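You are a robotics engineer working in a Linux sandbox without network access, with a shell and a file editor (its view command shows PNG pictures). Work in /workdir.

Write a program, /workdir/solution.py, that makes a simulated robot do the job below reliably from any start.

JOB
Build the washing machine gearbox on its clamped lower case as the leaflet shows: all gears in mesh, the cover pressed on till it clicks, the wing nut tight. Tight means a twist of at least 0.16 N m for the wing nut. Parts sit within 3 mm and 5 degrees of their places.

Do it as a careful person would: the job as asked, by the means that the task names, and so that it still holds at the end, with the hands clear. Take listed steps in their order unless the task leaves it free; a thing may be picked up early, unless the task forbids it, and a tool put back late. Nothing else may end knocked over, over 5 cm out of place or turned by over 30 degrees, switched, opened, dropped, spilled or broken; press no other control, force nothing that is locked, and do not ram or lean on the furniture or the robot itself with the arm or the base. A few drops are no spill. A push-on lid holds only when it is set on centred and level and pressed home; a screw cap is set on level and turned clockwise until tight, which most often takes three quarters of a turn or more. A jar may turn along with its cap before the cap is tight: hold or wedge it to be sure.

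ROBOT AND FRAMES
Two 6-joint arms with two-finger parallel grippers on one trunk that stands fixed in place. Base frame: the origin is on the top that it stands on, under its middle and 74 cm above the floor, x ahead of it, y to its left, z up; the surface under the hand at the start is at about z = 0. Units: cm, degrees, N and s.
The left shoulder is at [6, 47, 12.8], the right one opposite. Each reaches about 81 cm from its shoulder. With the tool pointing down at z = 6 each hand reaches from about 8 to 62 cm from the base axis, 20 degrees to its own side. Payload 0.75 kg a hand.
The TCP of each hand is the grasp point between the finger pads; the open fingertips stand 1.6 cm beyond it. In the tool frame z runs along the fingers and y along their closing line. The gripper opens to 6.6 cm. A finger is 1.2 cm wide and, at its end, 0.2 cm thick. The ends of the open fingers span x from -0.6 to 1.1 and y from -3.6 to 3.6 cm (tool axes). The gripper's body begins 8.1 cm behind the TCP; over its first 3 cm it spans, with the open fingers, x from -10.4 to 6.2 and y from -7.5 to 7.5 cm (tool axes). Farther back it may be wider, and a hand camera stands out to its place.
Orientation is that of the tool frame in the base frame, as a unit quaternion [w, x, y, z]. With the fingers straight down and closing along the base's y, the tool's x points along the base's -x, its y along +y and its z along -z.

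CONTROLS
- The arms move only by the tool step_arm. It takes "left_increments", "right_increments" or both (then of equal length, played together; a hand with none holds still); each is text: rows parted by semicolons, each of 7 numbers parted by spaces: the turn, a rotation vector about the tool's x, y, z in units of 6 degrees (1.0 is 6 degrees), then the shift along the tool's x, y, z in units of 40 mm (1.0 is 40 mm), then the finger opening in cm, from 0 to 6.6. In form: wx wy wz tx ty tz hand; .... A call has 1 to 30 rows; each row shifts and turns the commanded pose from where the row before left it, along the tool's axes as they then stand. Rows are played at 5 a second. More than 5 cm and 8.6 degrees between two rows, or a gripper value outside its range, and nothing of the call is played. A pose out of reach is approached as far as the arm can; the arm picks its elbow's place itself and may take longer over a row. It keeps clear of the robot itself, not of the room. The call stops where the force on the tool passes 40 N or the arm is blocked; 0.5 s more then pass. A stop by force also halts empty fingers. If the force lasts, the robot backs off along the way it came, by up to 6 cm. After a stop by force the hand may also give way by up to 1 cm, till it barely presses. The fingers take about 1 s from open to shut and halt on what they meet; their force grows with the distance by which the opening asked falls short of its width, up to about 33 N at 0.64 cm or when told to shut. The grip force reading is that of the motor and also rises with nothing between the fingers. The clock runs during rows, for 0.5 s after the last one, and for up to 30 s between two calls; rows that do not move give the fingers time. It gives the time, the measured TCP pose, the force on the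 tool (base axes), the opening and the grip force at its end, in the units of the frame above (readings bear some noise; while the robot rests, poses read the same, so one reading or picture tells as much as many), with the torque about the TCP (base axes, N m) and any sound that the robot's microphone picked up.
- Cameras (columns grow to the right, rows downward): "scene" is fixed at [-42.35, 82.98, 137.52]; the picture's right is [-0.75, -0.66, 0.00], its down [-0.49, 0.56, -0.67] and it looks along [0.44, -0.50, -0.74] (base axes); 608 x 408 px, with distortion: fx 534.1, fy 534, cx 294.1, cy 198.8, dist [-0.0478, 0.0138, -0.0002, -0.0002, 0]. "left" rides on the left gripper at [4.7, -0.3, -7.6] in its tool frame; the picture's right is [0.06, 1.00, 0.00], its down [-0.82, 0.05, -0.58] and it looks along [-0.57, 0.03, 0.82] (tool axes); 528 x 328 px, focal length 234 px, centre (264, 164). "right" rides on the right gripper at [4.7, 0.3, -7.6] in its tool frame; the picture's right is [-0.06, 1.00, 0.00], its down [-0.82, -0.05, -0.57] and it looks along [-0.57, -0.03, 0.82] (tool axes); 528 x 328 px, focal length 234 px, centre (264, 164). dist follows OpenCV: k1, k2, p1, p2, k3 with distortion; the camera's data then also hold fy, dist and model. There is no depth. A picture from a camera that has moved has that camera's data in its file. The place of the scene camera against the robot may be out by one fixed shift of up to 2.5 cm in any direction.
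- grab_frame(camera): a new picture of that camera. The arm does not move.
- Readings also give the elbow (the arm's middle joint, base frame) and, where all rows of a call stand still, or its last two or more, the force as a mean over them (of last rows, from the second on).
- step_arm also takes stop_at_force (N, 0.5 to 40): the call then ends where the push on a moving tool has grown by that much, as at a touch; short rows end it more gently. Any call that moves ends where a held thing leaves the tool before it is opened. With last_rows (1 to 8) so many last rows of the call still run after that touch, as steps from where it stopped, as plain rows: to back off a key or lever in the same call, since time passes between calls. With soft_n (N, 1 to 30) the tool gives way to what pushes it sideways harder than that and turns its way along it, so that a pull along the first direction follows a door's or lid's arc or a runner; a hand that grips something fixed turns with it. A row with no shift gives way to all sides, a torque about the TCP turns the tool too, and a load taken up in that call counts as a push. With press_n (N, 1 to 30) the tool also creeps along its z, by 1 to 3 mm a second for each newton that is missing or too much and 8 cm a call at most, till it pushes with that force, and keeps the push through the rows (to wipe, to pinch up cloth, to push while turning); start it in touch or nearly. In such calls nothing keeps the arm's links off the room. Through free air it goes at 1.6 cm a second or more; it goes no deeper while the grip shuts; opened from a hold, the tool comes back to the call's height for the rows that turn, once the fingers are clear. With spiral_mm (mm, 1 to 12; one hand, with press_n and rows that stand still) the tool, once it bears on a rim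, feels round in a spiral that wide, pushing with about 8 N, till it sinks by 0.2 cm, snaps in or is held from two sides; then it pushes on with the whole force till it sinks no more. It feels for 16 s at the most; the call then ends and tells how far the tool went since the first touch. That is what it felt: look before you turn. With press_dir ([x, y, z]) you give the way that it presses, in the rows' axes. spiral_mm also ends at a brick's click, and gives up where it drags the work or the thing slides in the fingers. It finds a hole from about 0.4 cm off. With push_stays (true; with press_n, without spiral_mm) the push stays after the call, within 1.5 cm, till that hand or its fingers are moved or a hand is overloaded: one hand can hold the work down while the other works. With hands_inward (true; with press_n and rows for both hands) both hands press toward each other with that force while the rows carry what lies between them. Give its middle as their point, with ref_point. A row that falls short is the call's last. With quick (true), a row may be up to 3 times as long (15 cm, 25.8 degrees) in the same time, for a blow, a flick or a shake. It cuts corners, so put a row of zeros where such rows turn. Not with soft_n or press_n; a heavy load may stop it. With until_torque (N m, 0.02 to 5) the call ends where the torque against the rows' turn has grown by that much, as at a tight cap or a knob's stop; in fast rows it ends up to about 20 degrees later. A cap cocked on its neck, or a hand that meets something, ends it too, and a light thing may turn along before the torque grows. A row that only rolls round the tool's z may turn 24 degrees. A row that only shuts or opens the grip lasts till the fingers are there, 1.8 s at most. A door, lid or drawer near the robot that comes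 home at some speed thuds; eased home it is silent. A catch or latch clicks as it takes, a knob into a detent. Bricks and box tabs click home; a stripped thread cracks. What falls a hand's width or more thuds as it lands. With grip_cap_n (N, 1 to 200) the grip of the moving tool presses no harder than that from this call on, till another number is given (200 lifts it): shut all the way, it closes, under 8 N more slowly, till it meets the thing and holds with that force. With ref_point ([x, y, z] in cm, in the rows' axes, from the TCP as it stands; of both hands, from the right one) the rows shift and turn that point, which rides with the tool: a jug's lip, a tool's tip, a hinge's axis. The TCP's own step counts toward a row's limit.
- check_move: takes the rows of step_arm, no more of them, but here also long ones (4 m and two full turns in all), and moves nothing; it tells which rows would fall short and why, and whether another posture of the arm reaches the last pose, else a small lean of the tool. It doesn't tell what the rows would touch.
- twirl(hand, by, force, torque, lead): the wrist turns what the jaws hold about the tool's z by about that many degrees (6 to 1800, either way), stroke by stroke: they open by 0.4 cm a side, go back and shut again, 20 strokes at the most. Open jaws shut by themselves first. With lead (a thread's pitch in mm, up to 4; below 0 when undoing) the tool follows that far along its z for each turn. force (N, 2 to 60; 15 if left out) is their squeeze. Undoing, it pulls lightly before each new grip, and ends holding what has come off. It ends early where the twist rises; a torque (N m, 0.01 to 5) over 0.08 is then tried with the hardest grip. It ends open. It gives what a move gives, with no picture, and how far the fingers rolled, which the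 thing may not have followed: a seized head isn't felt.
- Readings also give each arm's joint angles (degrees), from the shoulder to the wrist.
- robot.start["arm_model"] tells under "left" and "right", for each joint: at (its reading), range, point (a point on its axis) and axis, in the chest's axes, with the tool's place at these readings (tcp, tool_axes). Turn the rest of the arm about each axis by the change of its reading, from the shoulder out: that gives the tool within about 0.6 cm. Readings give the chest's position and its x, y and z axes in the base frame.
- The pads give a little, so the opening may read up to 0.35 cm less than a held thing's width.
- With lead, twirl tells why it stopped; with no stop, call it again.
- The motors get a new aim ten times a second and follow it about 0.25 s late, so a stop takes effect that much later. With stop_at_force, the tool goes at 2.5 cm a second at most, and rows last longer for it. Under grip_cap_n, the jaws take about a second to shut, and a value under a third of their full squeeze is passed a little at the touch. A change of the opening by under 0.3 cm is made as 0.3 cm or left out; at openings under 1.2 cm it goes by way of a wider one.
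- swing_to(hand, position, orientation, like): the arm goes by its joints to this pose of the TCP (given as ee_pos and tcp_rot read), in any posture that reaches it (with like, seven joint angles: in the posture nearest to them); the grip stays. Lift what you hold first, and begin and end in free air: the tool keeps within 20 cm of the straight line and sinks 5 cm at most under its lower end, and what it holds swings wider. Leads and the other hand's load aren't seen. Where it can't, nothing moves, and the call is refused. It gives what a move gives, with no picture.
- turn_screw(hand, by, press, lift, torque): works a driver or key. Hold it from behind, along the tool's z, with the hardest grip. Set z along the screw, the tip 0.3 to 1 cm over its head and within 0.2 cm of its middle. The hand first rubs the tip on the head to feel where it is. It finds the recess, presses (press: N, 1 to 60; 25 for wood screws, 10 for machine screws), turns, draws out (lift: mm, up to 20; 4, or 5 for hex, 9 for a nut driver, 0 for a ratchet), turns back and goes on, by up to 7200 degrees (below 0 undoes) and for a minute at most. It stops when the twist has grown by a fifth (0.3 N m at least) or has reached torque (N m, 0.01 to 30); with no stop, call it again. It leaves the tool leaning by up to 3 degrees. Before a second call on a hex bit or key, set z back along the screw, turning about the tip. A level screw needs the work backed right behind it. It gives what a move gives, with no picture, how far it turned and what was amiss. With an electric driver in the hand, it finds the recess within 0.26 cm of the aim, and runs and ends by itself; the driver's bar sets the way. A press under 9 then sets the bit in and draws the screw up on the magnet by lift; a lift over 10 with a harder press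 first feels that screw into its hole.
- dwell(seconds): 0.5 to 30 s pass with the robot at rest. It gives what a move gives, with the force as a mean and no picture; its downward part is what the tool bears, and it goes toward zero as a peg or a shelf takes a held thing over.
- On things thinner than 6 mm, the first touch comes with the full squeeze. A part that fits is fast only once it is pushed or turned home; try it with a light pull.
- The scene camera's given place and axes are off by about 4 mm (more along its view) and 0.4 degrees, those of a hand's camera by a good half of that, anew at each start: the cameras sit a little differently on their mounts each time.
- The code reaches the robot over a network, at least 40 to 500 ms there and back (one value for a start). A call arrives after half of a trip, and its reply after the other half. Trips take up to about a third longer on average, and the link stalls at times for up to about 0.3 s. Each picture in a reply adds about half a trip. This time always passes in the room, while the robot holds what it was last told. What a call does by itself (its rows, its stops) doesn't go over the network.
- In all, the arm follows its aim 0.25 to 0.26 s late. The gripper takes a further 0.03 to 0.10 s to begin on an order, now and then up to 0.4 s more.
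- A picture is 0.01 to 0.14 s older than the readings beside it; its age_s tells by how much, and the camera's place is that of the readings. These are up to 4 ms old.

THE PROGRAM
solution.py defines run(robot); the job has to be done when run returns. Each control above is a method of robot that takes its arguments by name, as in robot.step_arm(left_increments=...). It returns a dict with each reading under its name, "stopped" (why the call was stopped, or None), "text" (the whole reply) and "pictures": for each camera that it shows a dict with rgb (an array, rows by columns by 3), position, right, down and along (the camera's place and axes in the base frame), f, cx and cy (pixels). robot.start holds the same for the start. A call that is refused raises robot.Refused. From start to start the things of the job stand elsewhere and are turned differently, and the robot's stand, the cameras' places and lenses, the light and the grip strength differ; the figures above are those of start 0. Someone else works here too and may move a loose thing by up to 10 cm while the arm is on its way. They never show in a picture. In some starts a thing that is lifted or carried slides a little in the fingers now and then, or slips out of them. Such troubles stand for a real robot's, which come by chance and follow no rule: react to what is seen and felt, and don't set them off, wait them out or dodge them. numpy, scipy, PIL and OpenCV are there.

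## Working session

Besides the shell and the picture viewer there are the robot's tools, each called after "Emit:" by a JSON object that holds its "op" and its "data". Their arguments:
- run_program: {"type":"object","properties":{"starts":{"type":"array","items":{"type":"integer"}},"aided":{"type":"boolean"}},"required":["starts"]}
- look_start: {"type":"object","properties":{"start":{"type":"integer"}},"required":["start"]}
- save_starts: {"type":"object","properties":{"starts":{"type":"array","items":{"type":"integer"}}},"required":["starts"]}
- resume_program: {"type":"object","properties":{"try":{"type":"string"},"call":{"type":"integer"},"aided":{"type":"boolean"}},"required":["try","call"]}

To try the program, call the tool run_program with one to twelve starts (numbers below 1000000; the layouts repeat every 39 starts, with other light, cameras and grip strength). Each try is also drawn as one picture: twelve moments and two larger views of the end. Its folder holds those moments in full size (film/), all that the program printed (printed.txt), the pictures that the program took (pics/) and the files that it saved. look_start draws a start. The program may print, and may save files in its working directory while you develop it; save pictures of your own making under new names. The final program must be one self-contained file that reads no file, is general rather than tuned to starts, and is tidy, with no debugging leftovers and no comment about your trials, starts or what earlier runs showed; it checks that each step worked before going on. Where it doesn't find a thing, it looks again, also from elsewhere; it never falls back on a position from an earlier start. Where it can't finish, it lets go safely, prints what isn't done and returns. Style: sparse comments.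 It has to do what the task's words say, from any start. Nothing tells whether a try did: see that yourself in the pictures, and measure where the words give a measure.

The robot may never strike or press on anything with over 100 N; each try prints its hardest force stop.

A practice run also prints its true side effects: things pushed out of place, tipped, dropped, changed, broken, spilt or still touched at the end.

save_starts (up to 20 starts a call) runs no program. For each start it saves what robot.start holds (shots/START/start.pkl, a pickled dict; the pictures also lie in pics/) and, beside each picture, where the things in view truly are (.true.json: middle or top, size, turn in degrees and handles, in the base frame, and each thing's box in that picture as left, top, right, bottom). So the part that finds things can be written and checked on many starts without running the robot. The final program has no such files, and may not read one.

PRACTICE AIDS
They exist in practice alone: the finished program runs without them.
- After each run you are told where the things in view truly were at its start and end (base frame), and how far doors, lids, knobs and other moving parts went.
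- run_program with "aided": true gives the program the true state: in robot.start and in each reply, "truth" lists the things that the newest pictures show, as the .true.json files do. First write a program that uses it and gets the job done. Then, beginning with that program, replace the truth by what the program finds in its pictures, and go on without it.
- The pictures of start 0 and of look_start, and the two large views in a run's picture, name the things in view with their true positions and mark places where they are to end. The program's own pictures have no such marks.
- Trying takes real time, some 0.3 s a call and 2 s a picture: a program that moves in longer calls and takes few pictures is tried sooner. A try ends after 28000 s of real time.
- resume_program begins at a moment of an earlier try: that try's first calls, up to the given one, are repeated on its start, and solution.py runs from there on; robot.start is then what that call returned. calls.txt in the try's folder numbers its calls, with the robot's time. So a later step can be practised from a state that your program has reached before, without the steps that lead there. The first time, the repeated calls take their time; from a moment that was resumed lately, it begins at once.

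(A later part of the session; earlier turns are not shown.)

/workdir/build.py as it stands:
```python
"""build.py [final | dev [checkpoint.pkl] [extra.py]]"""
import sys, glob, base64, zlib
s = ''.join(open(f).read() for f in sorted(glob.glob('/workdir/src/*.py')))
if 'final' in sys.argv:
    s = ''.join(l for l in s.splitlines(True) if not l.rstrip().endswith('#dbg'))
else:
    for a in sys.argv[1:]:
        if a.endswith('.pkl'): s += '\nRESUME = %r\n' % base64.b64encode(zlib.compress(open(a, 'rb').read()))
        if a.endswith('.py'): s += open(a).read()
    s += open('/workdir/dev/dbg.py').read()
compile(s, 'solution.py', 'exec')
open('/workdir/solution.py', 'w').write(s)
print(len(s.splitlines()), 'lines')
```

Emit:
{"op": "run_program", "data": {"starts": [20,21,22,23,24,25,26,27,28,29,30,31]}}

```text
start 20: the program ran to its end; ended at 1141 s after 534 calls; force stops 0; side effects: none; picture: runs/026_start20/film.png
truly, at the start (base frame, cm): planet carrier middle [35.3, 9.2, 1.6], turned -88.0 degrees; planet gear middle [12.9, 3.3, 1.2], turned -80.0 degrees; planet gear middle [7.6, 11.3, 1.2], turned 0.0 degrees; planet gear middle [27.5, 20.6, 1.2], turned -103.0 degrees; planet gear middle [20.0, 4.4, 1.2], turned 45.0 degrees; sun gear shaft middle [16.9, 21.5, 4.0], turned 112.0 degrees; ring gear middle [38.5, 26.3, 0.8], turned -71.0 degrees; belt pulley middle [5.6, -23.5, 1.1], turned -102.0 degrees; gearbox cover middle [29.7, -23.9, 1.4], turned -140.0 degrees; wing nut middle [18.1, -4.6, 1.1], turned -153.0 degrees; leaflet middle [52.9, -10.9, 13.3], turned -87.0 degrees; buzzer middle [32.7, 45.5, 1.8], turned -90.0 degrees; white relay middle [27.7, 46.7, 1.9], turned -90.0 degrees; control card middle [32.7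, 51.0, 2.5], turned -90.0 degrees; pink parts block middle [27.7, 52.5, 1.2], turned -90.0 degrees
truly, at the end (base frame, cm): planet carrier middle [28.7, -6.0, 3.8], turned -92.0 degrees; planet gear middle [25.7, -5.9, 4.2], turned 10.0 degrees; planet gear middle [28.9, -3.0, 4.2], turned 40.0 degrees; sun gear shaft middle [28.7, -6.0, 7.0], turned 72.0 degrees; ring gear middle [28.7, -6.0, 3.8], turned -90.0 degrees; belt pulley middle [28.7, -6.0, 8.7], turned -157.0 degrees; gearbox cover middle [28.7, -6.0, 6.0], turned -90.0 degrees; wing nut middle [28.7, -6.0, 10.9], turned -136.0 degrees; buzzer middle [32.7, 45.5, 1.8], turned -90.0 degrees; control card middle [32.7, 51.0, 2.5], turned -90.0 degrees; white relay middle [27.7, 46.7, 1.9], turned -90.0 degrees; pink parts block middle [27.7, 52.5, 1.2], turned -90.0 degrees; leaflet middle [52.9, -10.9, 13.3], turned -87.0 degrees
The gearbox is built.

start 21: the program ran to its end; ended at 1030 s after 472 calls; force stops 0; side effects: none; picture: runs/026_start21/film.png
truly, at the start (base frame, cm): planet carrier middle [20.3, -18.8, 1.6], turned 178.0 degrees; planet gear middle [28.3, 8.0, 1.2], turned -15.0 degrees; planet gear middle [9.0, -10.5, 1.2], turned -177.0 degrees; planet gear middle [34.9, -7.1, 1.2], turned 166.0 degrees; planet gear middle [23.6, -5.0, 1.2], turned 1.0 degrees; sun gear shaft middle [45.4, 0.3, 4.0], turned -110.0 degrees; ring gear middle [37.5, 12.8, 0.8], turned 88.0 degrees; belt pulley middle [30.1, -55.7, 1.1], turned 100.0 degrees; gearbox cover middle [22.1, -36.0, 1.4], turned -15.0 degrees; wing nut middle [43.7, -61.8, 1.1], turned -132.0 degrees; blue can capacitor middle [37.7, 38.7, 2.4], turned -90.0 degrees; black film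 capacitor middle [42.7, 38.0, 2.5], turned -90.0 degrees; rectifier module middle [37.7, 33.0, 2.1], turned -90.0 degrees; control card middle [42.7, 31.0, 2.5], turned -90.0 degrees; ceramic fuse middle [32.7, 32.5, 2.1], turned -90.0 degrees; pink parts block middle [37.7, 32.5, 1.2], turned -90.0 degrees
truly, at the end (base frame, cm): sun gear shaft middle [38.7, -26.0, 7.0], turned -168.0 degrees; ring gear middle [38.7, -26.0, 3.8], turned 90.0 degrees; belt pulley middle [38.7, -26.0, 8.7], turned 122.0 degrees; gearbox cover middle [38.7, -26.0, 6.0], turned -90.0 degrees; wing nut middle [38.7, -26.0, 10.9], turned -168.0 degrees; black film capacitor middle [42.7, 38.0, 2.5], turned -90.0 degrees; rectifier module middle [37.7, 33.0, 2.1], turned -90.0 degrees; control card middle [42.7, 31.0, 2.5], turned -90.0 degrees; ceramic fuse middle [32.7, 32.5, 2.1], turned -90.0 degrees; pink parts block middle [37.7, 32.5, 1.2], turned -90.0 degrees; leaflet middle [60.9, -32.7, 13.3], turned -93.0 degrees; white relay middle [37.7, 26.7, 1.9], turned -90.0 degrees; buzzer middle [42.7, 25.5, 1.8], turned -90.0 degrees; leaflet middle [63.8, 58.0, 13.3], turned -90.0 degrees
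Trouble: the sun gear shaft is not where it was
The gearbox is built.

start 22: the program ran to its end; ended at 1139 s after 516 calls; force stops 0; side effects: none; picture: runs/026_start22/film.png
truly, at the start (base frame, cm): planet carrier middle [19.1, -15.7, 1.6], turned 9.0 degrees; planet gear middle [10.6, -14.6, 1.2], turned 103.0 degrees; planet gear middle [19.4, 6.2, 1.2], turned 125.0 degrees; planet gear middle [25.8, -25.3, 1.2], turned -62.0 degrees; planet gear middle [20.6, -2.0, 1.2], turned 12.0 degrees; sun gear shaft middle [29.6, 0.7, 4.0], turned -59.0 degrees; ring gear middle [50.9, 22.5, 0.8], turned 127.0 degrees; belt pulley middle [13.5, -34.1, 1.1], turned -176.0 degrees; gearbox cover middle [39.5, -34.5, 1.4], turned -80.0 degrees; wing nut middle [35.1, -4.8, 1.1], turned -25.0 degrees; leaflet middle [58.7, -14.7, 13.3], turned -93.0 degrees; buzzer middle [37.7, 35.5, 1.8], turned -90.0 degrees; white relay middle [32.7, 36.7, 1.9], turned -90.0 degrees; control card middle [37.7, 41.0, 2.5], turned -90.0 degrees; rectifier module middle [32.7, 43.0, 2.1], turned -90.0 degrees; pink parts block middle [32.7, 42.5, 1.2], turned -90.0 degrees
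truly, at the end (base frame, cm): planet carrier middle [33.7, -16.0, 3.8], turned -2.0 degrees; planet gear middle [33.9, -13.0, 4.2], turned 100.0 degrees; planet gear middle [30.7, -15.8, 4.2], turned 10.0 degrees; sun gear shaft middle [33.7, -16.0, 7.0], turned -78.0 degrees; ring gear middle [33.7, -16.0, 3.8], turned 90.0 degrees; belt pulley middle [33.7, -16.0, 8.7], turned 140.0 degrees; gearbox cover middle [33.7, -16.0, 6.0], turned -90.0 degrees; wing nut middle [33.7, -16.0, 10.9], turned 33.0 degrees; control card middle [37.7, 41.0, 2.5], turned -90.0 degrees; buzzer middle [37.7, 35.5, 1.8], turned -90.0 degrees; black film capacitor middle [37.7, 48.0, 2.5], turned -90.0 degrees; rectifier module middle [32.7, 43.0, 2.1], turned -90.0 degrees; white relay middle [32.7, 36.7, 1.9], turned -90.0 degrees; blue can capacitor middle [32.7, 48.7, 2.4], turned -90.0 degrees; pink parts block middle [32.7, 42.5, 1.2], turned -90.0 degrees; leaflet middle [58.7, -14.7, 13.3], turned -93.0 degrees
Trouble: a pose is beyond the right arm
The gearbox is built.

start 23: the program ran to its end; ended at 1118 s after 519 calls; force stops 0; side effects: none; picture: runs/026_start23/film.png
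truly, at the start (base frame, cm): planet carrier middle [23.9, 1.3, 1.6], turned 1.0 degrees; planet gear middle [43.1, 6.9, 1.2], turned 171.0 degrees; planet gear middle [14.1, 3.9, 1.2], turned -55.0 degrees; planet gear middle [16.6, -8.9, 1.2], turned 29.0 degrees; planet gear middle [37.8, 17.4, 1.2], turned 72.0 degrees; sun gear shaft middle [47.2, -9.5, 4.0], turned 180.0 degrees; ring gear middle [46.5, 32.1, 0.8], turned 38.0 degrees; belt pulley middle [22.3, -36.7, 1.1], turned 93.0 degrees; gearbox cover middle [44.3, -29.8, 1.4], turned -94.0 degrees; wing nut middle [32.4, -21.7, 1.1], turned -48.0 degrees; leaflet middle [64.7, -3.8, 13.3], turned -91.0 degrees; white relay middle [37.7, 46.7, 1.9], turned -90.0 degrees; buzzer middle [42.7, 45.5, 1.8], turned -90.0 degrees; control card middle [42.7, 51.0, 2.5], turned -90.0 degrees; ceramic fuse middle [32.7, 52.5, 2.1], turned -90.0 degrees; rectifier module middle [37.7, 53.0, 2.1], turned -90.0 degrees
truly, at the end (base frame, cm): ring gear middle [38.7, -6.0, 3.8], turned -90.0 degrees; belt pulley middle [38.7, -6.0, 8.7], turned 37.0 degrees; gearbox cover middle [38.7, -6.0, 6.0], turned -90.0 degrees; wing nut middle [38.7, -6.0, 10.9], turned 28.0 degrees; buzzer middle [42.7, 45.5, 1.8], turned -90.0 degrees; white relay middle [37.7, 46.7, 1.9], turned -90.0 degrees; control card middle [42.7, 51.0, 2.5], turned -90.0 degrees; rectifier module middle [37.7, 53.0, 2.1], turned -90.0 degrees; ceramic fuse middle [32.7, 52.5, 2.1], turned -90.0 degrees; pink parts block middle [37.7, 52.5, 1.2], turned -90.0 degrees; black film capacitor middle [42.7, 58.0, 2.5], turned -90.0 degrees; blue can capacitor middle [37.7, 58.7, 2.4], turned -90.0 degrees
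The gearbox is built.

start 24: the program ran to its end; ended at 1035 s after 478 calls; force stops 0; side effects: none; picture: runs/026_start24/film.png
truly, at the start (base frame, cm): planet carrier middle [35.6, -4.1, 1.6], turned -90.0 degrees; planet gear middle [-3.6, -10.6, 1.2], turned 161.0 degrees; planet gear middle [18.5, -20.7, 1.2], turned -16.0 degrees; planet gear middle [26.5, 19.1, 1.2], turned 154.0 degrees; planet gear middle [11.9, -19.9, 1.2], turned 59.0 degrees; sun gear shaft middle [16.2, 13.8, 4.0], turned -69.0 degrees; ring gear middle [35.3, 7.7, 0.8], turned 6.0 degrees; belt pulley middle [23.7, -60.0, 1.1], turned 42.0 degrees; gearbox cover middle [31.7, -35.0, 1.4], turned 13.0 degrees; wing nut middle [37.0, -45.7, 1.1], turned 47.0 degrees; black film capacitor middle [32.7, 43.0, 2.5], turned -90.0 degrees; blue can capacitor middle [27.7, 43.7, 2.4], turned -90.0 degrees; leaflet middle [53.8, 63.0, 13.3], turned -90.0 degrees; pink parts block middle [27.7, 37.5, 1.2], turned -90.0 degrees; leaflet middle [54.3, -21.4, 13.3], turned -91.0 degrees
truly, at the end (base frame, cm): planet carrier middle [28.7, -21.0, 3.8], turned -92.0 degrees; planet gear middle [28.5, -24.0, 4.2], turned 130.0 degrees; planet gear middle [28.9, -18.0, 4.2], turned 40.0 degrees; ring gear middle [28.7, -21.0, 3.8], turned 90.0 degrees; belt pulley middle [28.7, -21.0, 8.7], turned 87.0 degrees; gearbox cover middle [28.7, -21.0, 6.0], turned 90.0 degrees; wing nut middle [28.7, -21.0, 10.9], turned 28.0 degrees; black film capacitor middle [32.7, 43.0, 2.5], turned -90.0 degrees; control card middle [32.7, 36.0, 2.5], turned -90.0 degrees; blue can capacitor middle [27.7, 43.7, 2.4], turned -90.0 degrees; rectifier module middle [27.7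, 38.0, 2.1], turned -90.0 degrees; pink parts block middle [27.7, 37.5, 1.2], turned -90.0 degrees; leaflet middle [54.3, -21.4, 13.3], turned -91.0 degrees; leaflet middle [53.8, 63.0, 13.3], turned -90.0 degrees
The gearbox is built.

start 25: the program ran to its end; ended at 1008 s after 478 calls; force stops 0; side effects: none; picture: runs/026_start25/film.png
truly, at the start (base frame, cm): planet carrier middle [23.3, -12.8, 1.6], turned 94.0 degrees; planet gear middle [29.9, -21.1, 1.2], turned 69.0 degrees; planet gear middle [45.3, 0.7, 1.2], turned -135.0 degrees; planet gear middle [47.1, -18.0, 1.2], turned -112.0 degrees; planet gear middle [13.2, -1.8, 1.2], turned -97.0 degrees; sun gear shaft middle [37.5, 1.5, 4.0], turned -97.0 degrees; ring gear middle [32.0, 18.5, 0.8], turned 110.0 degrees; belt pulley middle [18.2, -32.6, 1.1], turned -100.0 degrees; gearbox cover middle [41.8, -34.2, 1.4], turned 3.0 degrees; wing nut middle [39.3, -45.5, 1.1], turned -140.0 degrees; buzzer middle [42.7, 35.5, 1.8], turned -90.0 degrees; white relay middle [37.7, 36.7, 1.9], turned -90.0 degrees; leaflet middle [63.1, -14.3, 13.3], turned -91.0 degrees; control card middle [42.7, 41.0, 2.5], turned -90.0 degrees; pink parts block middle [37.7, 42.5, 1.2], turned -90.0 degrees
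truly, at the end (base frame, cm): planet carrier middle [38.7, -16.0, 3.8], turned 88.0 degrees; planet gear middle [35.7, -15.9, 4.2], turned -140.0 degrees; planet gear middle [38.8, -13.0, 4.2], turned -80.0 degrees; sun gear shaft middle [38.7, -16.0, 7.0], turned -138.0 degrees; ring gear middle [38.7, -16.0, 3.8], turned 90.0 degrees; belt pulley middle [38.7, -16.0, 8.7], turned -139.0 degrees; gearbox cover middle [38.7, -16.0, 6.0], turned 90.0 degrees; wing nut middle [38.7, -16.0, 10.9], turned -155.0 degrees; control card middle [42.7, 41.0, 2.5], turned -90.0 degrees; rectifier module middle [37.7, 43.0, 2.1], turned -90.0 degrees; black film capacitor middle [42.7, 48.0, 2.5], turned -90.0 degrees; white relay middle [37.7, 36.7, 1.9], turned -90.0 degrees; buzzer middle [42.7, 35.5, 1.8], turned -90.0 degrees; blue can capacitor middle [37.7, 48.7, 2.4], turned -90.0 degrees; ceramic fuse middle [32.7, 42.5, 2.1], turned -90.0 degrees; pink parts block middle [37.7, 42.5, 1.2], turned -90.0 degrees
Trouble: the right arm stopped: stopped in row 13 (right hand): the held thing left the tool; the commanded pose is now the measured one
The gearbox is built.

start 26: the program ran to its end; ended at 1679 s after 712 calls; force stops 8, the hardest at 56 N; side effects: none; picture: runs/026_start26/film.png
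truly, at the start (base frame, cm): planet carrier middle [38.4, 2.5, 1.6], turned -103.0 degrees; planet gear middle [29.0, 2.4, 1.2], turned 69.0 degrees; planet gear middle [23.0, 10.4, 1.2], turned 23.0 degrees; planet gear middle [21.6, -4.7, 1.2], turned -104.0 degrees; planet gear middle [16.0, 20.0, 1.2], turned 176.0 degrees; sun gear shaft middle [24.0, 16.8, 4.0], turned 77.0 degrees; ring gear middle [37.3, 22.2, 0.8], turned -162.0 degrees; belt pulley middle [12.4, -34.2, 1.1], turned 103.0 degrees; gearbox cover middle [38.4, -27.1, 1.4], turned 96.0 degrees; wing nut middle [36.9, -44.8, 1.1], turned 151.0 degrees; leaflet middle [59.1, -7.5, 13.3], turned -88.0 degrees; buzzer middle [37.7, 40.5, 1.8], turned -90.0 degrees; white relay middle [32.7, 41.7, 1.9], turned -90.0 degrees; control card middle [37.7, 46.0, 2.5], turned -90.0 degrees; ceramic fuse middle [27.7, 47.5, 2.1], turned -90.0 degrees; rectifier module middle [32.7, 48.0, 2.1], turned -90.0 degrees
truly, at the end (base frame, cm): planet carrier middle [33.7, -11.0, 3.8], turned -180.0 degrees; planet gear middle [33.7, -8.0, 4.2], turned 121.0 degrees; planet gear middle [30.7, -11.0, 4.2], turned 151.0 degrees; sun gear shaft middle [33.7, -11.0, 7.0], turned 87.0 degrees; ring gear middle [33.7, -11.0, 3.8], turned 90.0 degrees; belt pulley middle [10.7, -35.0, 1.1], turned 107.0 degrees; gearbox cover middle [33.7, -11.0, 6.0], turned 90.0 degrees; wing nut middle [36.9, -44.8, 1.1], turned 151.0 degrees; rectifier module middle [32.7, 48.0, 2.1], turned -90.0 degrees; black film capacitor middle [37.7, 53.0, 2.5], turned -90.0 degrees; pink parts block middle [32.7, 47.5, 1.2], turned -90.0 degrees; blue can capacitor middle [32.7, 53.7, 2.4], turned -90.0 degrees; leaflet middle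 [58.8, 73.0, 13.3], turned -90.0 degrees; leaflet middle [59.1, -7.5, 13.3], turned -88.0 degrees
lose on the planet gear as they should
Trouble: the fingers did not close on the planet gear as they should
Trouble: the fingers did not close on the planet gear as they should
Trouble: the fingers did not close on the planet gear as they should
Trouble: the fingers did not close on the planet gear as they should
Trouble: the fingers did not close on the planet gear as they should
Trouble: the fingers did not close on the planet gear as they should
Trouble: the fingers did not close on the planet gear as they should
Trouble: the fingers did not close on the planet gear as they should
Trouble: the fingers did not close on the planet gear as they should
Trouble: the right arm stopped: stopped in row 5 (right hand): the force on the tool passed its limit at 55 N (the readings are from after the stop); the commanded pose is now the measured one
Trouble: the right arm stopped: stopped in row 5 (right hand): the force on the tool passed its limit at 41 N (the readings are from after the stop); the commanded pose is now the measured one
Trouble: the right arm stopped: out of reach
Trouble: the right arm stopped: stopped in row 5 (right hand): the force on the tool passed its limit at 56 N (the readings are from after the stop); the commanded pose is now the measured one
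Trouble: the right arm stopped: stopped in row 5 (right hand): the force on the tool passed its limit at 45 N (the readings are from after the stop); the commanded pose is now the measured one
Trouble: the right arm stopped: out of reach
Trouble: the right arm stopped: stopped in row 5 (right hand): the force on the tool passed its limit at 42 N (the readings are from after the stop); the commanded pose is now the measured one
Trouble: the right arm stopped: stopped in row 5 (right hand): the force on the tool passed its limit at 44 N (the readings are from after the stop); the commanded pose is now the measured one
Trouble: the right arm stopped: out of reach
Trouble: the right arm stopped: stopped in row 5 (right hand): the force on the tool passed its limit at 46 N (the readings are from after the stop); the commanded pose is now the measured one
Trouble: the right arm stopped: out of reach
Trouble: the right arm stopped: stopped in row 5 (right hand): the force on the tool passed its limit at 49 N (the readings are from after the stop); the commanded pose is now the measured one
Giving up: too much has gone wrong
Not done: fitting the belt pulley, fitting the wing nut, tightening the wing nut

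start 27: the program ran to its end; ended at 1137 s after 549 calls; force stops 0; side effects: none; picture: runs/026_start27/film.png
truly, at the start (base frame, cm): planet carrier middle [36.5, 9.6, 1.6], turned -67.0 degrees; planet gear middle [14.2, -7.7, 1.2], turned 79.0 degrees; planet gear middle [17.2, 6.3, 1.2], turned 144.0 degrees; planet gear middle [30.4, 34.1, 1.2], turned -94.0 degrees; planet gear middle [11.7, 24.3, 1.2], turned 152.0 degrees; sun gear shaft middle [15.8, 12.6, 4.0], turned -15.0 degrees; ring gear middle [47.9, 28.6, 0.8], turned 39.0 degrees; belt pulley middle [43.5, -39.7, 1.1], turned 101.0 degrees; gearbox cover middle [26.0, -24.9, 1.4], turned -104.0 degrees; wing nut middle [13.2, -34.4, 1.1], turned 64.0 degrees; leaflet middle [53.8, -6.0, 13.3], turned -90.0 degrees; buzzer middle [32.7, 45.5, 1.8], turned -90.0 degrees; white relay middle [27.7, 46.7, 1.9], turned -90.0 degrees; control card middle [32.7, 51.0, 2.5], turned -90.0 degrees; rectifier module middle [27.7, 53.0, 2.1], turned -90.0 degrees; ceramic fuse middle [22.7, 52.5, 2.1], turned -90.0 degrees
truly, at the end (base frame, cm): planet carrier middle [28.7, -6.0, 3.8], turned -92.0 degrees; planet gear middle [28.9, -3.0, 4.2], turned 70.0 degrees; planet gear middle [25.7, -5.8, 4.2], turned -80.0 degrees; sun gear shaft middle [28.7, -6.0, 7.0], turned -48.0 degrees; ring gear middle [28.7, -6.0, 3.8], turned 90.0 degrees; belt pulley middle [28.7, -6.0, 8.7], turned 124.0 degrees; gearbox cover middle [28.7, -6.0, 6.0], turned -90.0 degrees; wing nut middle [28.7, -6.0, 10.9], turned 40.0 degrees; buzzer middle [32.7, 45.5, 1.8], turned -90.0 degrees; control card middle [32.7, 51.0, 2.5], turned -90.0 degrees; white relay middle [27.7, 46.7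, 1.9], turned -90.0 degrees; rectifier module middle [27.7, 53.0, 2.1], turned -90.0 degrees; black film capacitor middle [32.7, 58.0, 2.5], turned -90.0 degrees; pink parts block middle [27.7, 52.5, 1.2], turned -90.0 degrees; ceramic fuse middle [22.7, 52.5, 2.1], turned -90.0 degrees; blue can capacitor middle [27.7, 58.7, 2.4], turned -90.0 degrees
The gearbox is built.

start 28: the program ran to its end; ended at 1084 s after 504 calls; force stops 0; side effects: none; picture: runs/026_start28/film.png
truly, at the start (base frame, cm): planet carrier middle [21.6, 8.1, 1.6], turned -20.0 degrees; planet gear middle [7.6, 4.8, 1.2], turned -60.0 degrees; planet gear middle [39.2, -18.2, 1.2], turned -164.0 degrees; planet gear middle [30.8, -26.2, 1.2], turned -145.0 degrees; planet gear middle [34.7, -2.9, 1.2], turned 143.0 degrees; sun gear shaft middle [11.6, 16.0, 4.0], turned -148.0 degrees; ring gear middle [39.9, 22.8, 0.8], turned 94.0 degrees; belt pulley middle [23.1, -47.6, 1.1], turned -11.0 degrees; gearbox cover middle [16.9, -17.7, 1.4], turned -75.0 degrees; wing nut middle [17.0, -29.7, 1.1], turned -136.0 degrees; leaflet middle [54.4, -10.9, 13.3], turned -89.0 degrees; buzzer middle [32.7, 35.5, 1.8], turned -90.0 degrees; white relay middle [27.7, 36.7, 1.9], turned -90.0 degrees; control card middle [32.7, 41.0, 2.5], turned -90.0 degrees; rectifier module middle [27.7, 43.0, 2.1], turned -90.0 degrees; pink parts block middle [27.7, 42.5, 1.2], turned -90.0 degrees
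truly, at the end (base frame, cm): planet carrier middle [28.7, -16.0, 3.8], turned -92.0 degrees; planet gear middle [25.7, -15.9, 4.2], turned -110.0 degrees; planet gear middle [28.9, -13.0, 4.2], turned 160.0 degrees; ring gear middle [28.7, -16.0, 3.8], turned 90.0 degrees; belt pulley middle [28.7, -16.0, 8.7], turned 26.0 degrees; gearbox cover middle [28.7, -16.0, 6.0], turned -90.0 degrees; wing nut middle [28.7, -16.0, 10.9], turned -140.0 degrees; control card middle [32.7, 41.0, 2.5], turned -90.0 degrees; black film capacitor middle [32.7, 48.0, 2.5], turned -90.0 degrees; buzzer middle [32.7, 35.5, 1.8], turned -90.0 degrees; rectifier module middle [27.7, 43.0, 2.1], turned -90.0 degrees; white relay middle [27.7, 36.7, 1.9], turned -90.0 degrees; blue can capacitor middle [27.7, 48.7, 2.4], turned -90.0 degrees; pink parts block middle [27.7, 42.5, 1.2], turned -90.0 degrees; ceramic fuse middle [22.7, 42.5, 2.1], turned -90.0 degrees; leaflet middle [53.8, 68.0, 13.3], turned -90.0 degrees
The gearbox is built.

start 29: the program ran to its end; ended at 1127 s after 513 calls; force stops 0; side effects: none; picture: runs/026_start29/film.png
truly, at the start (base frame, cm): planet carrier middle [35.3, 11.9, 1.6], turned 58.0 degrees; planet gear middle [42.7, 24.8, 1.2], turned -92.0 degrees; planet gear middle [48.5, -13.9, 1.2], turned -106.0 degrees; planet gear middle [46.3, -0.4, 1.2], turned 85.0 degrees; planet gear middle [26.5, -1.0, 1.2], turned 28.0 degrees; sun gear shaft middle [28.9, -19.1, 4.0], turned 35.0 degrees; ring gear middle [53.9, 22.5, 0.8], turned -3.0 degrees; belt pulley middle [21.9, -41.5, 1.1], turned -82.0 degrees; gearbox cover middle [42.4, -30.4, 1.4], turned -175.0 degrees; wing nut middle [20.8, -12.3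, 1.1], turned -180.0 degrees; leaflet middle [64.0, -12.7, 13.3], turned -88.0 degrees; buzzer middle [42.7, 40.5, 1.8], turned -90.0 degrees; white relay middle [37.7, 41.7, 1.9], turned -90.0 degrees; control card middle [42.7, 46.0, 2.5], turned -90.0 degrees; ceramic fuse middle [32.7, 47.5, 2.1], turned -90.0 degrees; rectifier module middle [37.7, 48.0, 2.1], turned -90.0 degrees
truly, at the end (base frame, cm): ring gear middle [38.7, -11.0, 3.8], turned -90.0 degrees; belt pulley middle [38.7, -11.0, 8.7], turned -97.0 degrees; gearbox cover middle [38.7, -11.0, 6.0], turned -90.0 degrees; wing nut middle [38.7, -11.0, 10.9], turned -149.0 degrees; buzzer middle [42.7, 40.5, 1.8], turned -90.0 degrees; control card middle [42.7, 46.0, 2.5], turned -90.0 degrees; white relay middle [37.7, 41.7, 1.9], turned -90.0 degrees; rectifier module middle [37.7, 48.0, 2.1], turned -90.0 degrees; black film capacitor middle [42.7, 53.0, 2.5], turned -90.0 degrees; pink parts block middle [37.7, 47.5, 1.2], turned -90.0 degrees; ceramic fuse middle [32.7, 47.5, 2.1], turned -90.0 degrees; blue can capacitor middle [37.7, 53.7, 2.4], turned -90.0 degrees; leaflet middle [64.0, -12.7, 13.3], turned -88.0 degrees; leaflet middle [63.8, 73.0, 13.3], turned -90.0 degrees
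The gearbox is built.

start 30: the program ran to its end; ended at 1053 s after 485 calls; force stops 0; side effects: none; picture: runs/026_start30/film.png
truly, at the start (base frame, cm): planet carrier middle [45.6, 1.8, 1.6], turned 29.0 degrees; planet gear middle [27.0, 28.5, 1.2], turned -57.0 degrees; planet gear middle [14.7, -6.0, 1.2], turned -21.0 degrees; planet gear middle [21.3, -8.8, 1.2], turned -166.0 degrees; planet gear middle [27.4, 4.3, 1.2], turned -150.0 degrees; sun gear shaft middle [31.1, 10.8, 4.0], turned -119.0 degrees; ring gear middle [42.8, 17.4, 0.8], turned 105.0 degrees; belt pulley middle [43.7, -47.9, 1.1], turned 174.0 degrees; gearbox cover middle [40.5, -28.3, 1.4], turned -32.0 degrees; wing nut middle [20.9, -27.1, 1.1], turned -122.0 degrees; leaflet middle [63.1, -19.0, 13.3], turned -91.0 degrees; white relay middle [37.7, 41.7, 1.9], turned -90.0 degrees; buzzer middle [42.7, 40.5, 1.8], turned -90.0 degrees; control card middle [42.7, 46.0, 2.5], turned -90.0 degrees; ceramic fuse middle [32.7, 47.5, 2.1], turned -90.0 degrees; rectifier module middle [37.7, 48.0, 2.1], turned -90.0 degrees
truly, at the end (base frame, cm): planet carrier middle [38.7, -11.0, 3.8], turned -2.0 degrees; planet gear middle [35.7, -10.9, 4.2], turned -20.0 degrees; planet gear middle [38.9, -8.0, 4.2], turned -170.0 degrees; ring gear middle [38.7, -11.0, 3.8], turned 90.0 degrees; belt pulley middle [38.7, -11.0, 8.7], turned -167.0 degrees; gearbox cover middle [38.7, -11.0, 6.0], turned -90.0 degrees; wing nut middle [38.7, -11.0, 10.9], turned -154.0 degrees; buzzer middle [42.7, 40.5, 1.8], turned -90.0 degrees; control card middle [42.7, 46.0, 2.5], turned -90.0 degrees; white relay middle [37.7, 41.7, 1.9], turned -90.0 degrees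; rectifier module middle [37.7, 48.0, 2.1], turned -90.0 degrees; black film capacitor middle [42.7, 53.0, 2.5], turned -90.0 degrees; ceramic fuse middle [32.7, 47.5, 2.1], turned -90.0 degrees; pink parts block middle [37.7, 47.5, 1.2], turned -90.0 degrees; blue can capacitor middle [37.7, 53.7, 2.4], turned -90.0 degrees; leaflet middle [63.1, -19.0, 13.3], turned -91.0 degrees
The gearbox is built.

start 31: the program ran to its end; ended at 1130 s after 525 calls; force stops 0; side effects: none; picture: runs/026_start31/film.png
truly, at the start (base frame, cm): planet carrier middle [43.1, 12.9, 1.6], turned 85.0 degrees; planet gear middle [19.2, 16.6, 1.2], turned 116.0 degrees; planet gear middle [33.3, 34.5, 1.2], turned -75.0 degrees; planet gear middle [51.1, 0.3, 1.2], turned -9.0 degrees; planet gear middle [16.3, 3.4, 1.2], turned 34.0 degrees; sun gear shaft middle [30.6, 5.0, 4.0], turned 55.0 degrees; ring gear middle [53.1, 27.1, 0.8], turned 6.0 degrees; belt pulley middle [15.9, -28.4, 1.1], turned -87.0 degrees; gearbox cover middle [42.6, -25.5, 1.4], turned 81.0 degrees; wing nut middle [26.2, -23.3, 1.1], turned -39.0 degrees; leaflet middle [65.1, -17.1, 13.3], turned -90.0 degrees; white relay middle [37.7, 46.7, 1.9], turned -90.0 degrees; buzzer middle [42.7, 45.5, 1.8], turned -90.0 degrees; ceramic fuse middle [32.7, 52.5, 2.1], turned -90.0 degrees; control card middle [42.7, 51.0, 2.5], turned -90.0 degrees; rectifier module middle [37.7, 53.0, 2.1], turned -90.0 degrees
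truly, at the end (base frame, cm): ring gear middle [38.7, -6.0, 3.8], turned -90.0 degrees; belt pulley middle [38.7, -6.0, 8.7], turned -162.0 degrees; gearbox cover middle [38.7, -6.0, 6.0], turned 90.0 degrees; wing nut middle [38.7, -6.0, 10.9], turned 28.0 degrees; buzzer middle [42.7, 45.5, 1.8], turned -90.0 degrees; white relay middle [37.7, 46.7, 1.9], turned -90.0 degrees; control card middle [42.7, 51.0, 2.5], turned -90.0 degrees; pink parts block middle [37.7, 52.5, 1.2], turned -90.0 degrees; leaflet middle [65.1, -17.1, 13.3], turned -90.0 degrees
Trouble: the ring gear is not where it was
The gearbox is built.
```

```bash
cd /workdir && cp solution.py tmp/solution_026.py && cut -c1-150 runs/026_start26/printed.txt | uniq -c | head -12; cat dev/calls.py; cat dev/pics.py; grep -n "force on the tool" runs/026_start26/calls.txt | cut -c1-200 | head -3; head -c 600 runs/026_start26/calls.txt
```

```text
     11 Trouble: the fingers did not close on the planet gear as they should
      1 Trouble: the right arm stopped: stopped in row 5 (right hand): the force on the tool passed its limit at 55 N (the readings are from after the stop); 
      1 Trouble: the right arm stopped: stopped in row 5 (right hand): the force on the tool passed its limit at 41 N (the readings are from after the stop); 
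      1 Trouble: the right arm stopped: out of reach
      1 Trouble: the right arm stopped: stopped in row 5 (right hand): the force on the tool passed its limit at 56 N (the readings are from after the stop); 
      1 Trouble: the right arm stopped: stopped in row 5 (right hand): the force on the tool passed its limit at 45 N (the readings are from after the stop); 
      1 Trouble: the right arm stopped: out of reach
      1 Trouble: the right arm stopped: stopped in row 5 (right hand): the force on the tool passed its limit at 42 N (the readings are from after the stop); 
      1 Trouble: the right arm stopped: stopped in row 5 (right hand): the force on the tool passed its limit at 44 N (the readings are from after the stop); 
      1 Trouble: the right arm stopped: out of reach
      1 Trouble: the right arm stopped: stopped in row 5 (right hand): the force on the tool passed its limit at 46 N (the readings are from after the stop); 
      1 Trouble: the right arm stopped: out of reach
import sys; sys.path.insert(0,'/workdir/dev')
from off import *
run,lo,hi=sys.argv[1],int(sys.argv[2]),int(sys.argv[3])
L=load(run); A={n:Arm(Fake(L),n) for n in('right','left')}; n=0
for e in L:
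    if e['tag']=='pic': n=e['n']
    if e['tag']=='view': A[e['arm']].error=e['error']
    if e['tag']=='call':
        n+=1
        if lo<=n<=hi:
            r=e['reply']; a=A[e['arm']]; k=e['arm']
            print(n,k[0],e['control'][:5],len(e['options'].get(k+'_increments','').split(';')),'tip',apply(a.tool(e['q']),TIP),'q',e['q'].round(),'q-aim',(e['q']-a.inverse(e['aim']))[[1,2,4]] if e['aim'] is not None else '','F',r[k+'_contact_force'],r[k+'_wrist_torque'][2],'w',r[k+'_width'])
"""pics.py RUN FROM TO ...: the program's own pictures"""
import sys,glob,cv2,numpy as np; sys.path.insert(0,'/workdir/dev')
from plot import grid
a=sys.argv[1:]; ims=[]
while a:
    run,lo,hi=a[:3]; a=a[3:]
    for f in sorted(glob.glob(f'/workdir/runs/{run}/pics/*.png')):
        n=int(f.split('/')[-1].split('_')[0])
        if int(lo)<=n<=int(hi) and 'scene' not in f:
            im=(255*(cv2.imread(f)[::-1,::-1]/255.)**.75).astype(np.uint8); im=cv2.resize(im,(396,246),interpolation=cv2.INTER_AREA)
            cv2.putText(im,'%s #%d'%(run,n),(2,13),0,.45,(255,255,255),1); ims.append(im)
grid(ims[:16],4)
1 1.0 s swing_to
2 5.2 s step_arm
3 6.3 s swing_to
4 10.4 s step_arm
5 10.8 s grab_frame
6 21.5 s step_arm
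7 21.9 s grab_frame
8 30.1 s step_arm
9 30.5 s grab_frame
10 40.0 s step_arm
11 40.4 s grab_frame
12 45.6 s step_arm
13 50.2 s step_arm
14 50.6 s grab_frame
15 59.8 s step_arm
16 60.2 s grab_frame
17 67.8 s step_arm
18 68.2 s grab_frame
19 76.8 s step_arm
20 77.2 s grab_frame
21 84.5 s step_arm
22 85.7 s swing_to
23 91.1 s step_arm
24 91.5 s grab_frame
25 93.2 s swing_to
26 98.3 s step_arm
27 98.8 s grab_frame
28 100.4 s swing_to
29 104.6 s step_arm
30 105.0 s grab_frame
31 106.8 s swing_
```

View /workdir/runs/026_start26/film.png

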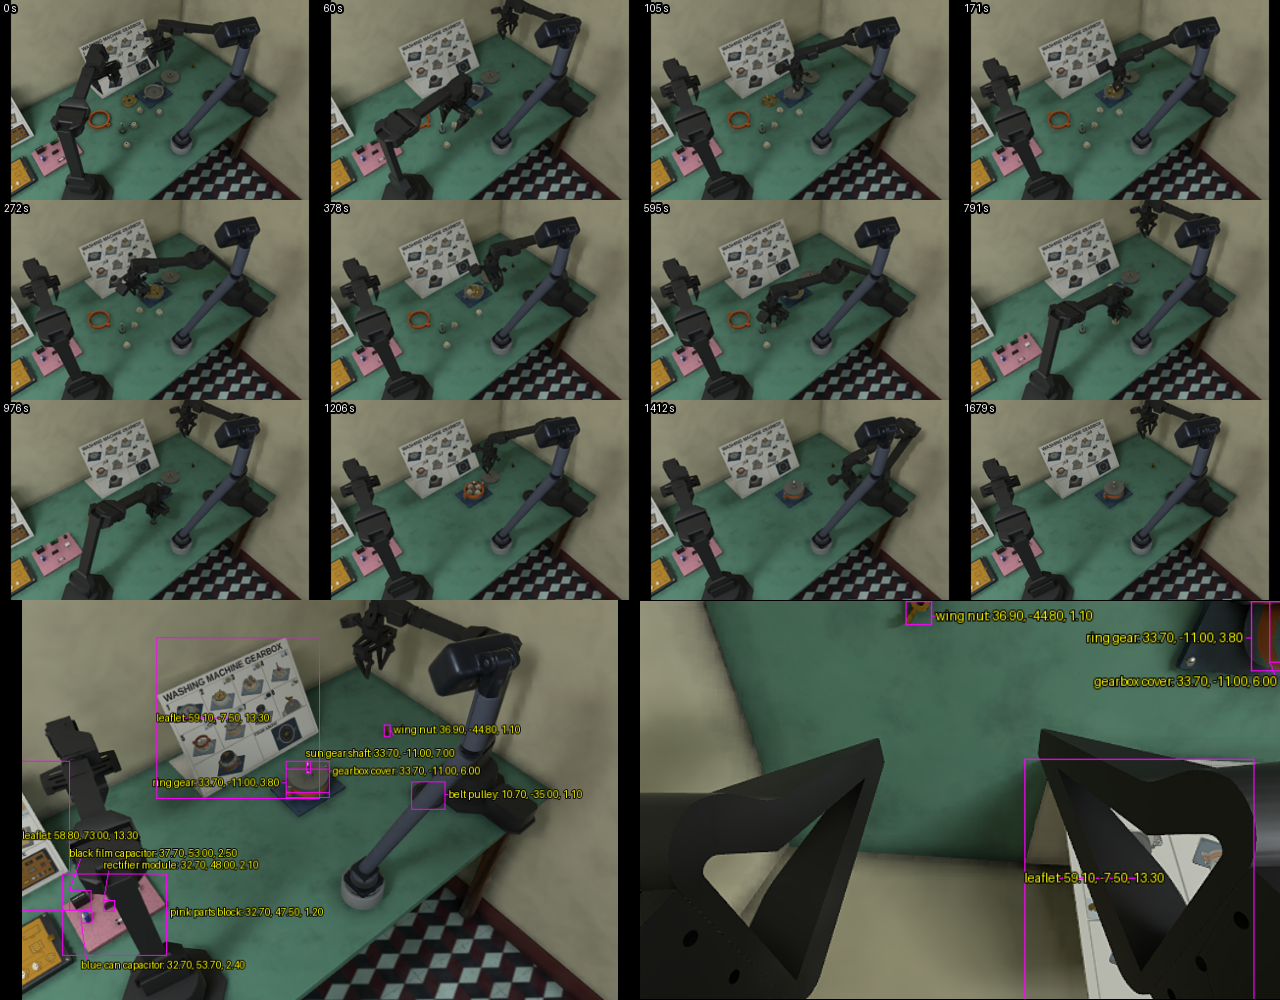

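```bash
cd /workdir && cat src/g_plan.py && ls runs/026_start26/pics/*.png | sed 's/.*\///' | tr '\n' ' ' | cut -c1-2500; python3 build.py
```

```text
# ---------------------------------------------------------------- grips and ways

FINGER = np.array([(-0.1, 0.1, 1.56), (0.8, 0.1, 1.56), (-0.4, 0.6, 0.5), (1.1, 0.6, 0.5), (-0.7, 1.1, -0.5),
                   (1.3, 1.1, -0.5), (-1.5, 2.2, -3), (1.8, 2.2, -3), (-2.4, 2.8, -5.5), (2.7, 2.8, -5.5)])
PALM = np.array([[x, k * y, -8.1] for k in (1, -1) for x, y in (
    (-10.4, 2.5), (-10.4, 0), (-6.5, 2.5), (-3, 7.5), (3, 7.5), (4.6, 5), (6.2, 2.5), (6.2, 0))])
POSTS = [(-2, 0, 9, 100), (6, 47, 10, 14), (6, -47, 10, 14)]  # the robot's own mast and bases: x, y, radius, top


def hand_at(point, facing, lean=0.0, depth=0.0):
    """The tool with its fingertips so deep past a point, leaning about its closing line."""
    return frame(point, rz(facing) @ ry(-lean) @ DOWN) @ frame(depth * UP - TIP)


def backed_off(T, lift):
    """The tool drawn up along its pads."""
    way = UP - T[2, 1] * T[:3, 1]
    return frame(lift * way / way[2]) @ T


class Grip:
    """The tool's pose in a part's frame, and the part's width between the fingers."""

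    def __init__(self, point, facing, lean, depth, width, cost):
        self.pose = hand_at(point, facing, lean, depth)
        self.facing, self.lean, self.width, self.cost = facing, lean, width, cost


def top_grips(kind, leans):
    return [Grip(point + 0.4 * abs(np.sin(np.radians(lean))) * UP, facing, lean, 0, kind.width, (lean / 12) ** 2)
            for (point, facing), lean in itertools.product(kind.holds, leans)]


def side_grips(kind):
    """Grips from any side, good for carrying a part but not for fitting it."""
    return [Grip(z * UP, facing, lean, depth, width, 5 - 6 * depth + abs(lean) / 8)
            for width, z, *ways in kind.waists
            for facing, lean, depth in itertools.product(*ways)]


def hand_points(opening):
    finger = FINGER + [0, opening / 2, 0]
    return np.vstack([finger, finger * [1, -1, 1], PALM])


def crowding(T, opening, obstacles):
    """A cost for how near the hand at T comes to the bench and to these upright cylinders."""
    P = apply(T, hand_points(opening))
    tips, palm = P[:, 2].min(), P[-len(PALM):, 2].min()
    if tips < -0.45 or palm < 1.0:
        return np.inf
    x, y, r, top = np.array(obstacles + POSTS, float).T[:, :, None]
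    clear = np.maximum(np.hypot(P[:, 0] - x, P[:, 1] - y) - r, P[:, 2] - top).min()
    return 6 * max(0, 1.2 - clear) ** 2 + 30 * (max(0, 0.15 - clear) + max(0, 0.05 - tips)) + max(0, 3 - palm)


def strain(arm, T, lift):
    """How awkward the tool pose T is, if the arm must also be able to rise from it."""
    if T[2, 2] > -0.5:
        return np.inf
    low, high = arm.joints(T), arm.joints(raised(T, lift))
    if not (arm.allows(low, 2) and arm.allows(high, 1)) or abs(low[3]) + abs(low[5]) > 165:
        return np.inf
    return ((low[5] / 90) ** 2 + (low[3] / 45) ** 2 + (max(0, -10 - min(low[1], high[1])) / 6) ** 2
            + (max(0, 40 - high[2]) / 12) ** 2)


def eased(arm, T):
    """T, leant inward or outward as far as the arm needs to pass there."""
    side = np.cross(UP, unit((T[:3, 3] - arm.shoulder) * [1, 1, 0]))
    for lean in sorted(range(-40, 42, 2), key=abs):
        leant = frame(T[:3, 3], rot(lean * side) @ T[:3, :3])
        q = arm.joints(leant)
        if arm.allows(q) and q[1] > -25:
            return leant
    return T


def pickups(arm, kind, T, grips, obstacles):
    """The grips that work on a part at T, as (cost, grip), best first."""
    found, top = [], kind.extent(T)[3]
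    for grip in grips:
        tool = T @ grip.pose
        if abs(tool[2, 1]) < 0.7:
            cost = grip.cost + (tool[2, 1] / 0.3) ** 2 + strain(arm, tool, top - apply(tool, TIP)[2] + 3)
            if cost < np.inf:
                cost += np.mean([crowding(tool, grip.width + spare, obstacles) for spare in (1, 2)])
                cost += 3 * sum(norm(gap(tool, failed) / [20, 20, 20, 3, 3, 3]) < 1 for failed in arm.failed)
                found.append((cost, grip))
    return sorted((pair for pair in found if pair[0] < np.inf), key=first)


def placing(arm, kind, G, seats):
    """Of these seats for a part held as G, the easiest, as (cost, seat)."""
    return min(((strain(arm, T @ G, kind.entries[0] + 1.2), T) for T in seats), key=first)


def setting_down(arm, kind, grip, spots, obstacles):
    """The best pose in which to let go of a part on the bench, as (cost, pose). A part that cannot be
    stood up in one go is laid with its top toward the arm, from where it can be."""
    best = np.inf, None
    for ease, spot in spots:
        for (tilt, cost), twist in itertools.product(kind.rests, range(-135, 136, 45)):
            if ease + cost < best[0]:
                outward = bearing(spot - arm.shoulder)
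                R = rz(outward + twist) @ ry(np.copysign(tilt, grip.lean)) @ rz(-grip.facing)
                T = frame(spot - kind.lowest(frame(R=R)) * UP, R)
                cost += ease + strain(arm, T @ grip.pose, kind.height + 3)
                cost += 5 * (tilt > 45) * (1 + R[:, 2] @ heading(outward))
                if cost < best[0]:
                    best = min(best, (cost + crowding(T @ grip.pose, grip.width + 2, obstacles), T), key=first)
    return best


def way_to(arm, goal, obstacles):
    """Poses that lead the hand and its load over the obstacles to the goal."""
    start = arm.tool()
    x, y, r, top = np.array(obstacles, float).T[:, :, None]
    hand = hand_points(max(arm.width, arm.opening))
    poses = []
    for T in [start] + arm.line(start, goal, 2.5):
        discs = np.c_[apply(T, hand), np.full(len(hand), 1.5)]
        if arm.load:
            kind, pose = arm.load.kind, T @ arm.load.pose
            middle_x, middle_y, radius, _ = kind.extent(pose)
            discs = np.vstack([discs, [middle_x, middle_y, kind.lowest(pose), radius]])
        beside = np.hypot(x - discs[:, 0], y - discs[:, 1]) - r - discs[:, 3] - 1.5
        height = np.maximum(3.1, (top - 2 * np.maximum(beside, 0)).max(0)) + 1.3
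        poses.append(eased(arm, raised(T, max(0, (height - discs[:, 2]).max()))))
    rise, sink = arm.line(start, poses[0], 2.0), arm.line(poses[-1], goal, 2.0)
    return [eased(arm, T) for T in rise + poses + poses[-1:] + sink] + [goal]
000_left.png 000_right.png 000_scene.png 007_right.png 010_right.png 013_right.png 016_right.png 020_left.png 024_left.png 027_left.png 030_left.png 036_right.png 040_right.png 044_right.png 048_right.png 050_right.png 054_right.png 063_right.png 067_right.png 073_right.png 082_right.png 086_right.png 089_right.png 091_right.png 100_right.png 104_right.png 107_right.png 109_right.png 123_right.png 126_right.png 129_right.png 131_right.png 141_right.png 145_right.png 147_right.png 149_right.png 157_right.png 160_right.png 173_right.png 176_right.png 178_right.png 182_right.png 191_right.png 195_right.png 197_right.png 199_right.png 209_right.png 212_right.png 215_right.png 217_right.png 224_right.png 228_right.png 237_right.png 241_right.png 243_right.png 246_right.png 258_left.png 263_right.png 266_right.png 269_right.png 282_left.png 287_right.png 289_right.png 295_right.png 304_left.png 310_right.png 312_right.png 314_right.png 326_left.png 331_right.png 333_right.png 337_right.png 344_right.png 348_right.png 352_right.png 359_right.png 363_left.png 365_left.png 367_left.png 371_left.png 375_left.png 380_left.png 385_right.png 387_right.png 390_right.png 400_right.png 403_right.png 405_right.png 407_right.png 417_right.png 420_right.png 422_right.png 424_right.png 431_right.png 434_right.png 444_right.png 448_left.png 450_left.png 453_left.png 456_left.png 459_left.png 465_left.png 469_right.png 471_right.png 474_right.png 478_right.png 481_right.png 493_right.png 497_left.png 499_left.png 501_left.png 504_left.png 508_left.png 513_left.png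 518_right.png 520_right.png 522_right.png 529_right.png 533_right.png 535_right.png 538_right.png 543_right.png 546_right.png 548_right.png 553_right.png 556_right.png 557_right.png 560_right.png 563_right.png 565_right.png 572_right.png 575_right.png 583_right.png 592_right.png 593_right.png 607_right.png 608_right.png 611_right.png 613_right.png 624_right.png 625_right.png 628_right.png 630_right.png 639_right.png 640_right.png 643_right.png 652_right.png 653_right.png 657_right.png 659_right.png 668_right.png 669_right.png 672_right.png 674_right.png 683_right.png 684_right.png 695_right.png 696_right.png 699_right.png 701_right.png 710_right.png 711_right.png 714_right.png 716_right.png 725_right.png 735_right.png 736_right.png 739_right.png 741_right.png 750_right.png 751_right.png 761_right.png 762_right.png 766_right.png 768_right.png 
2065 lines
```

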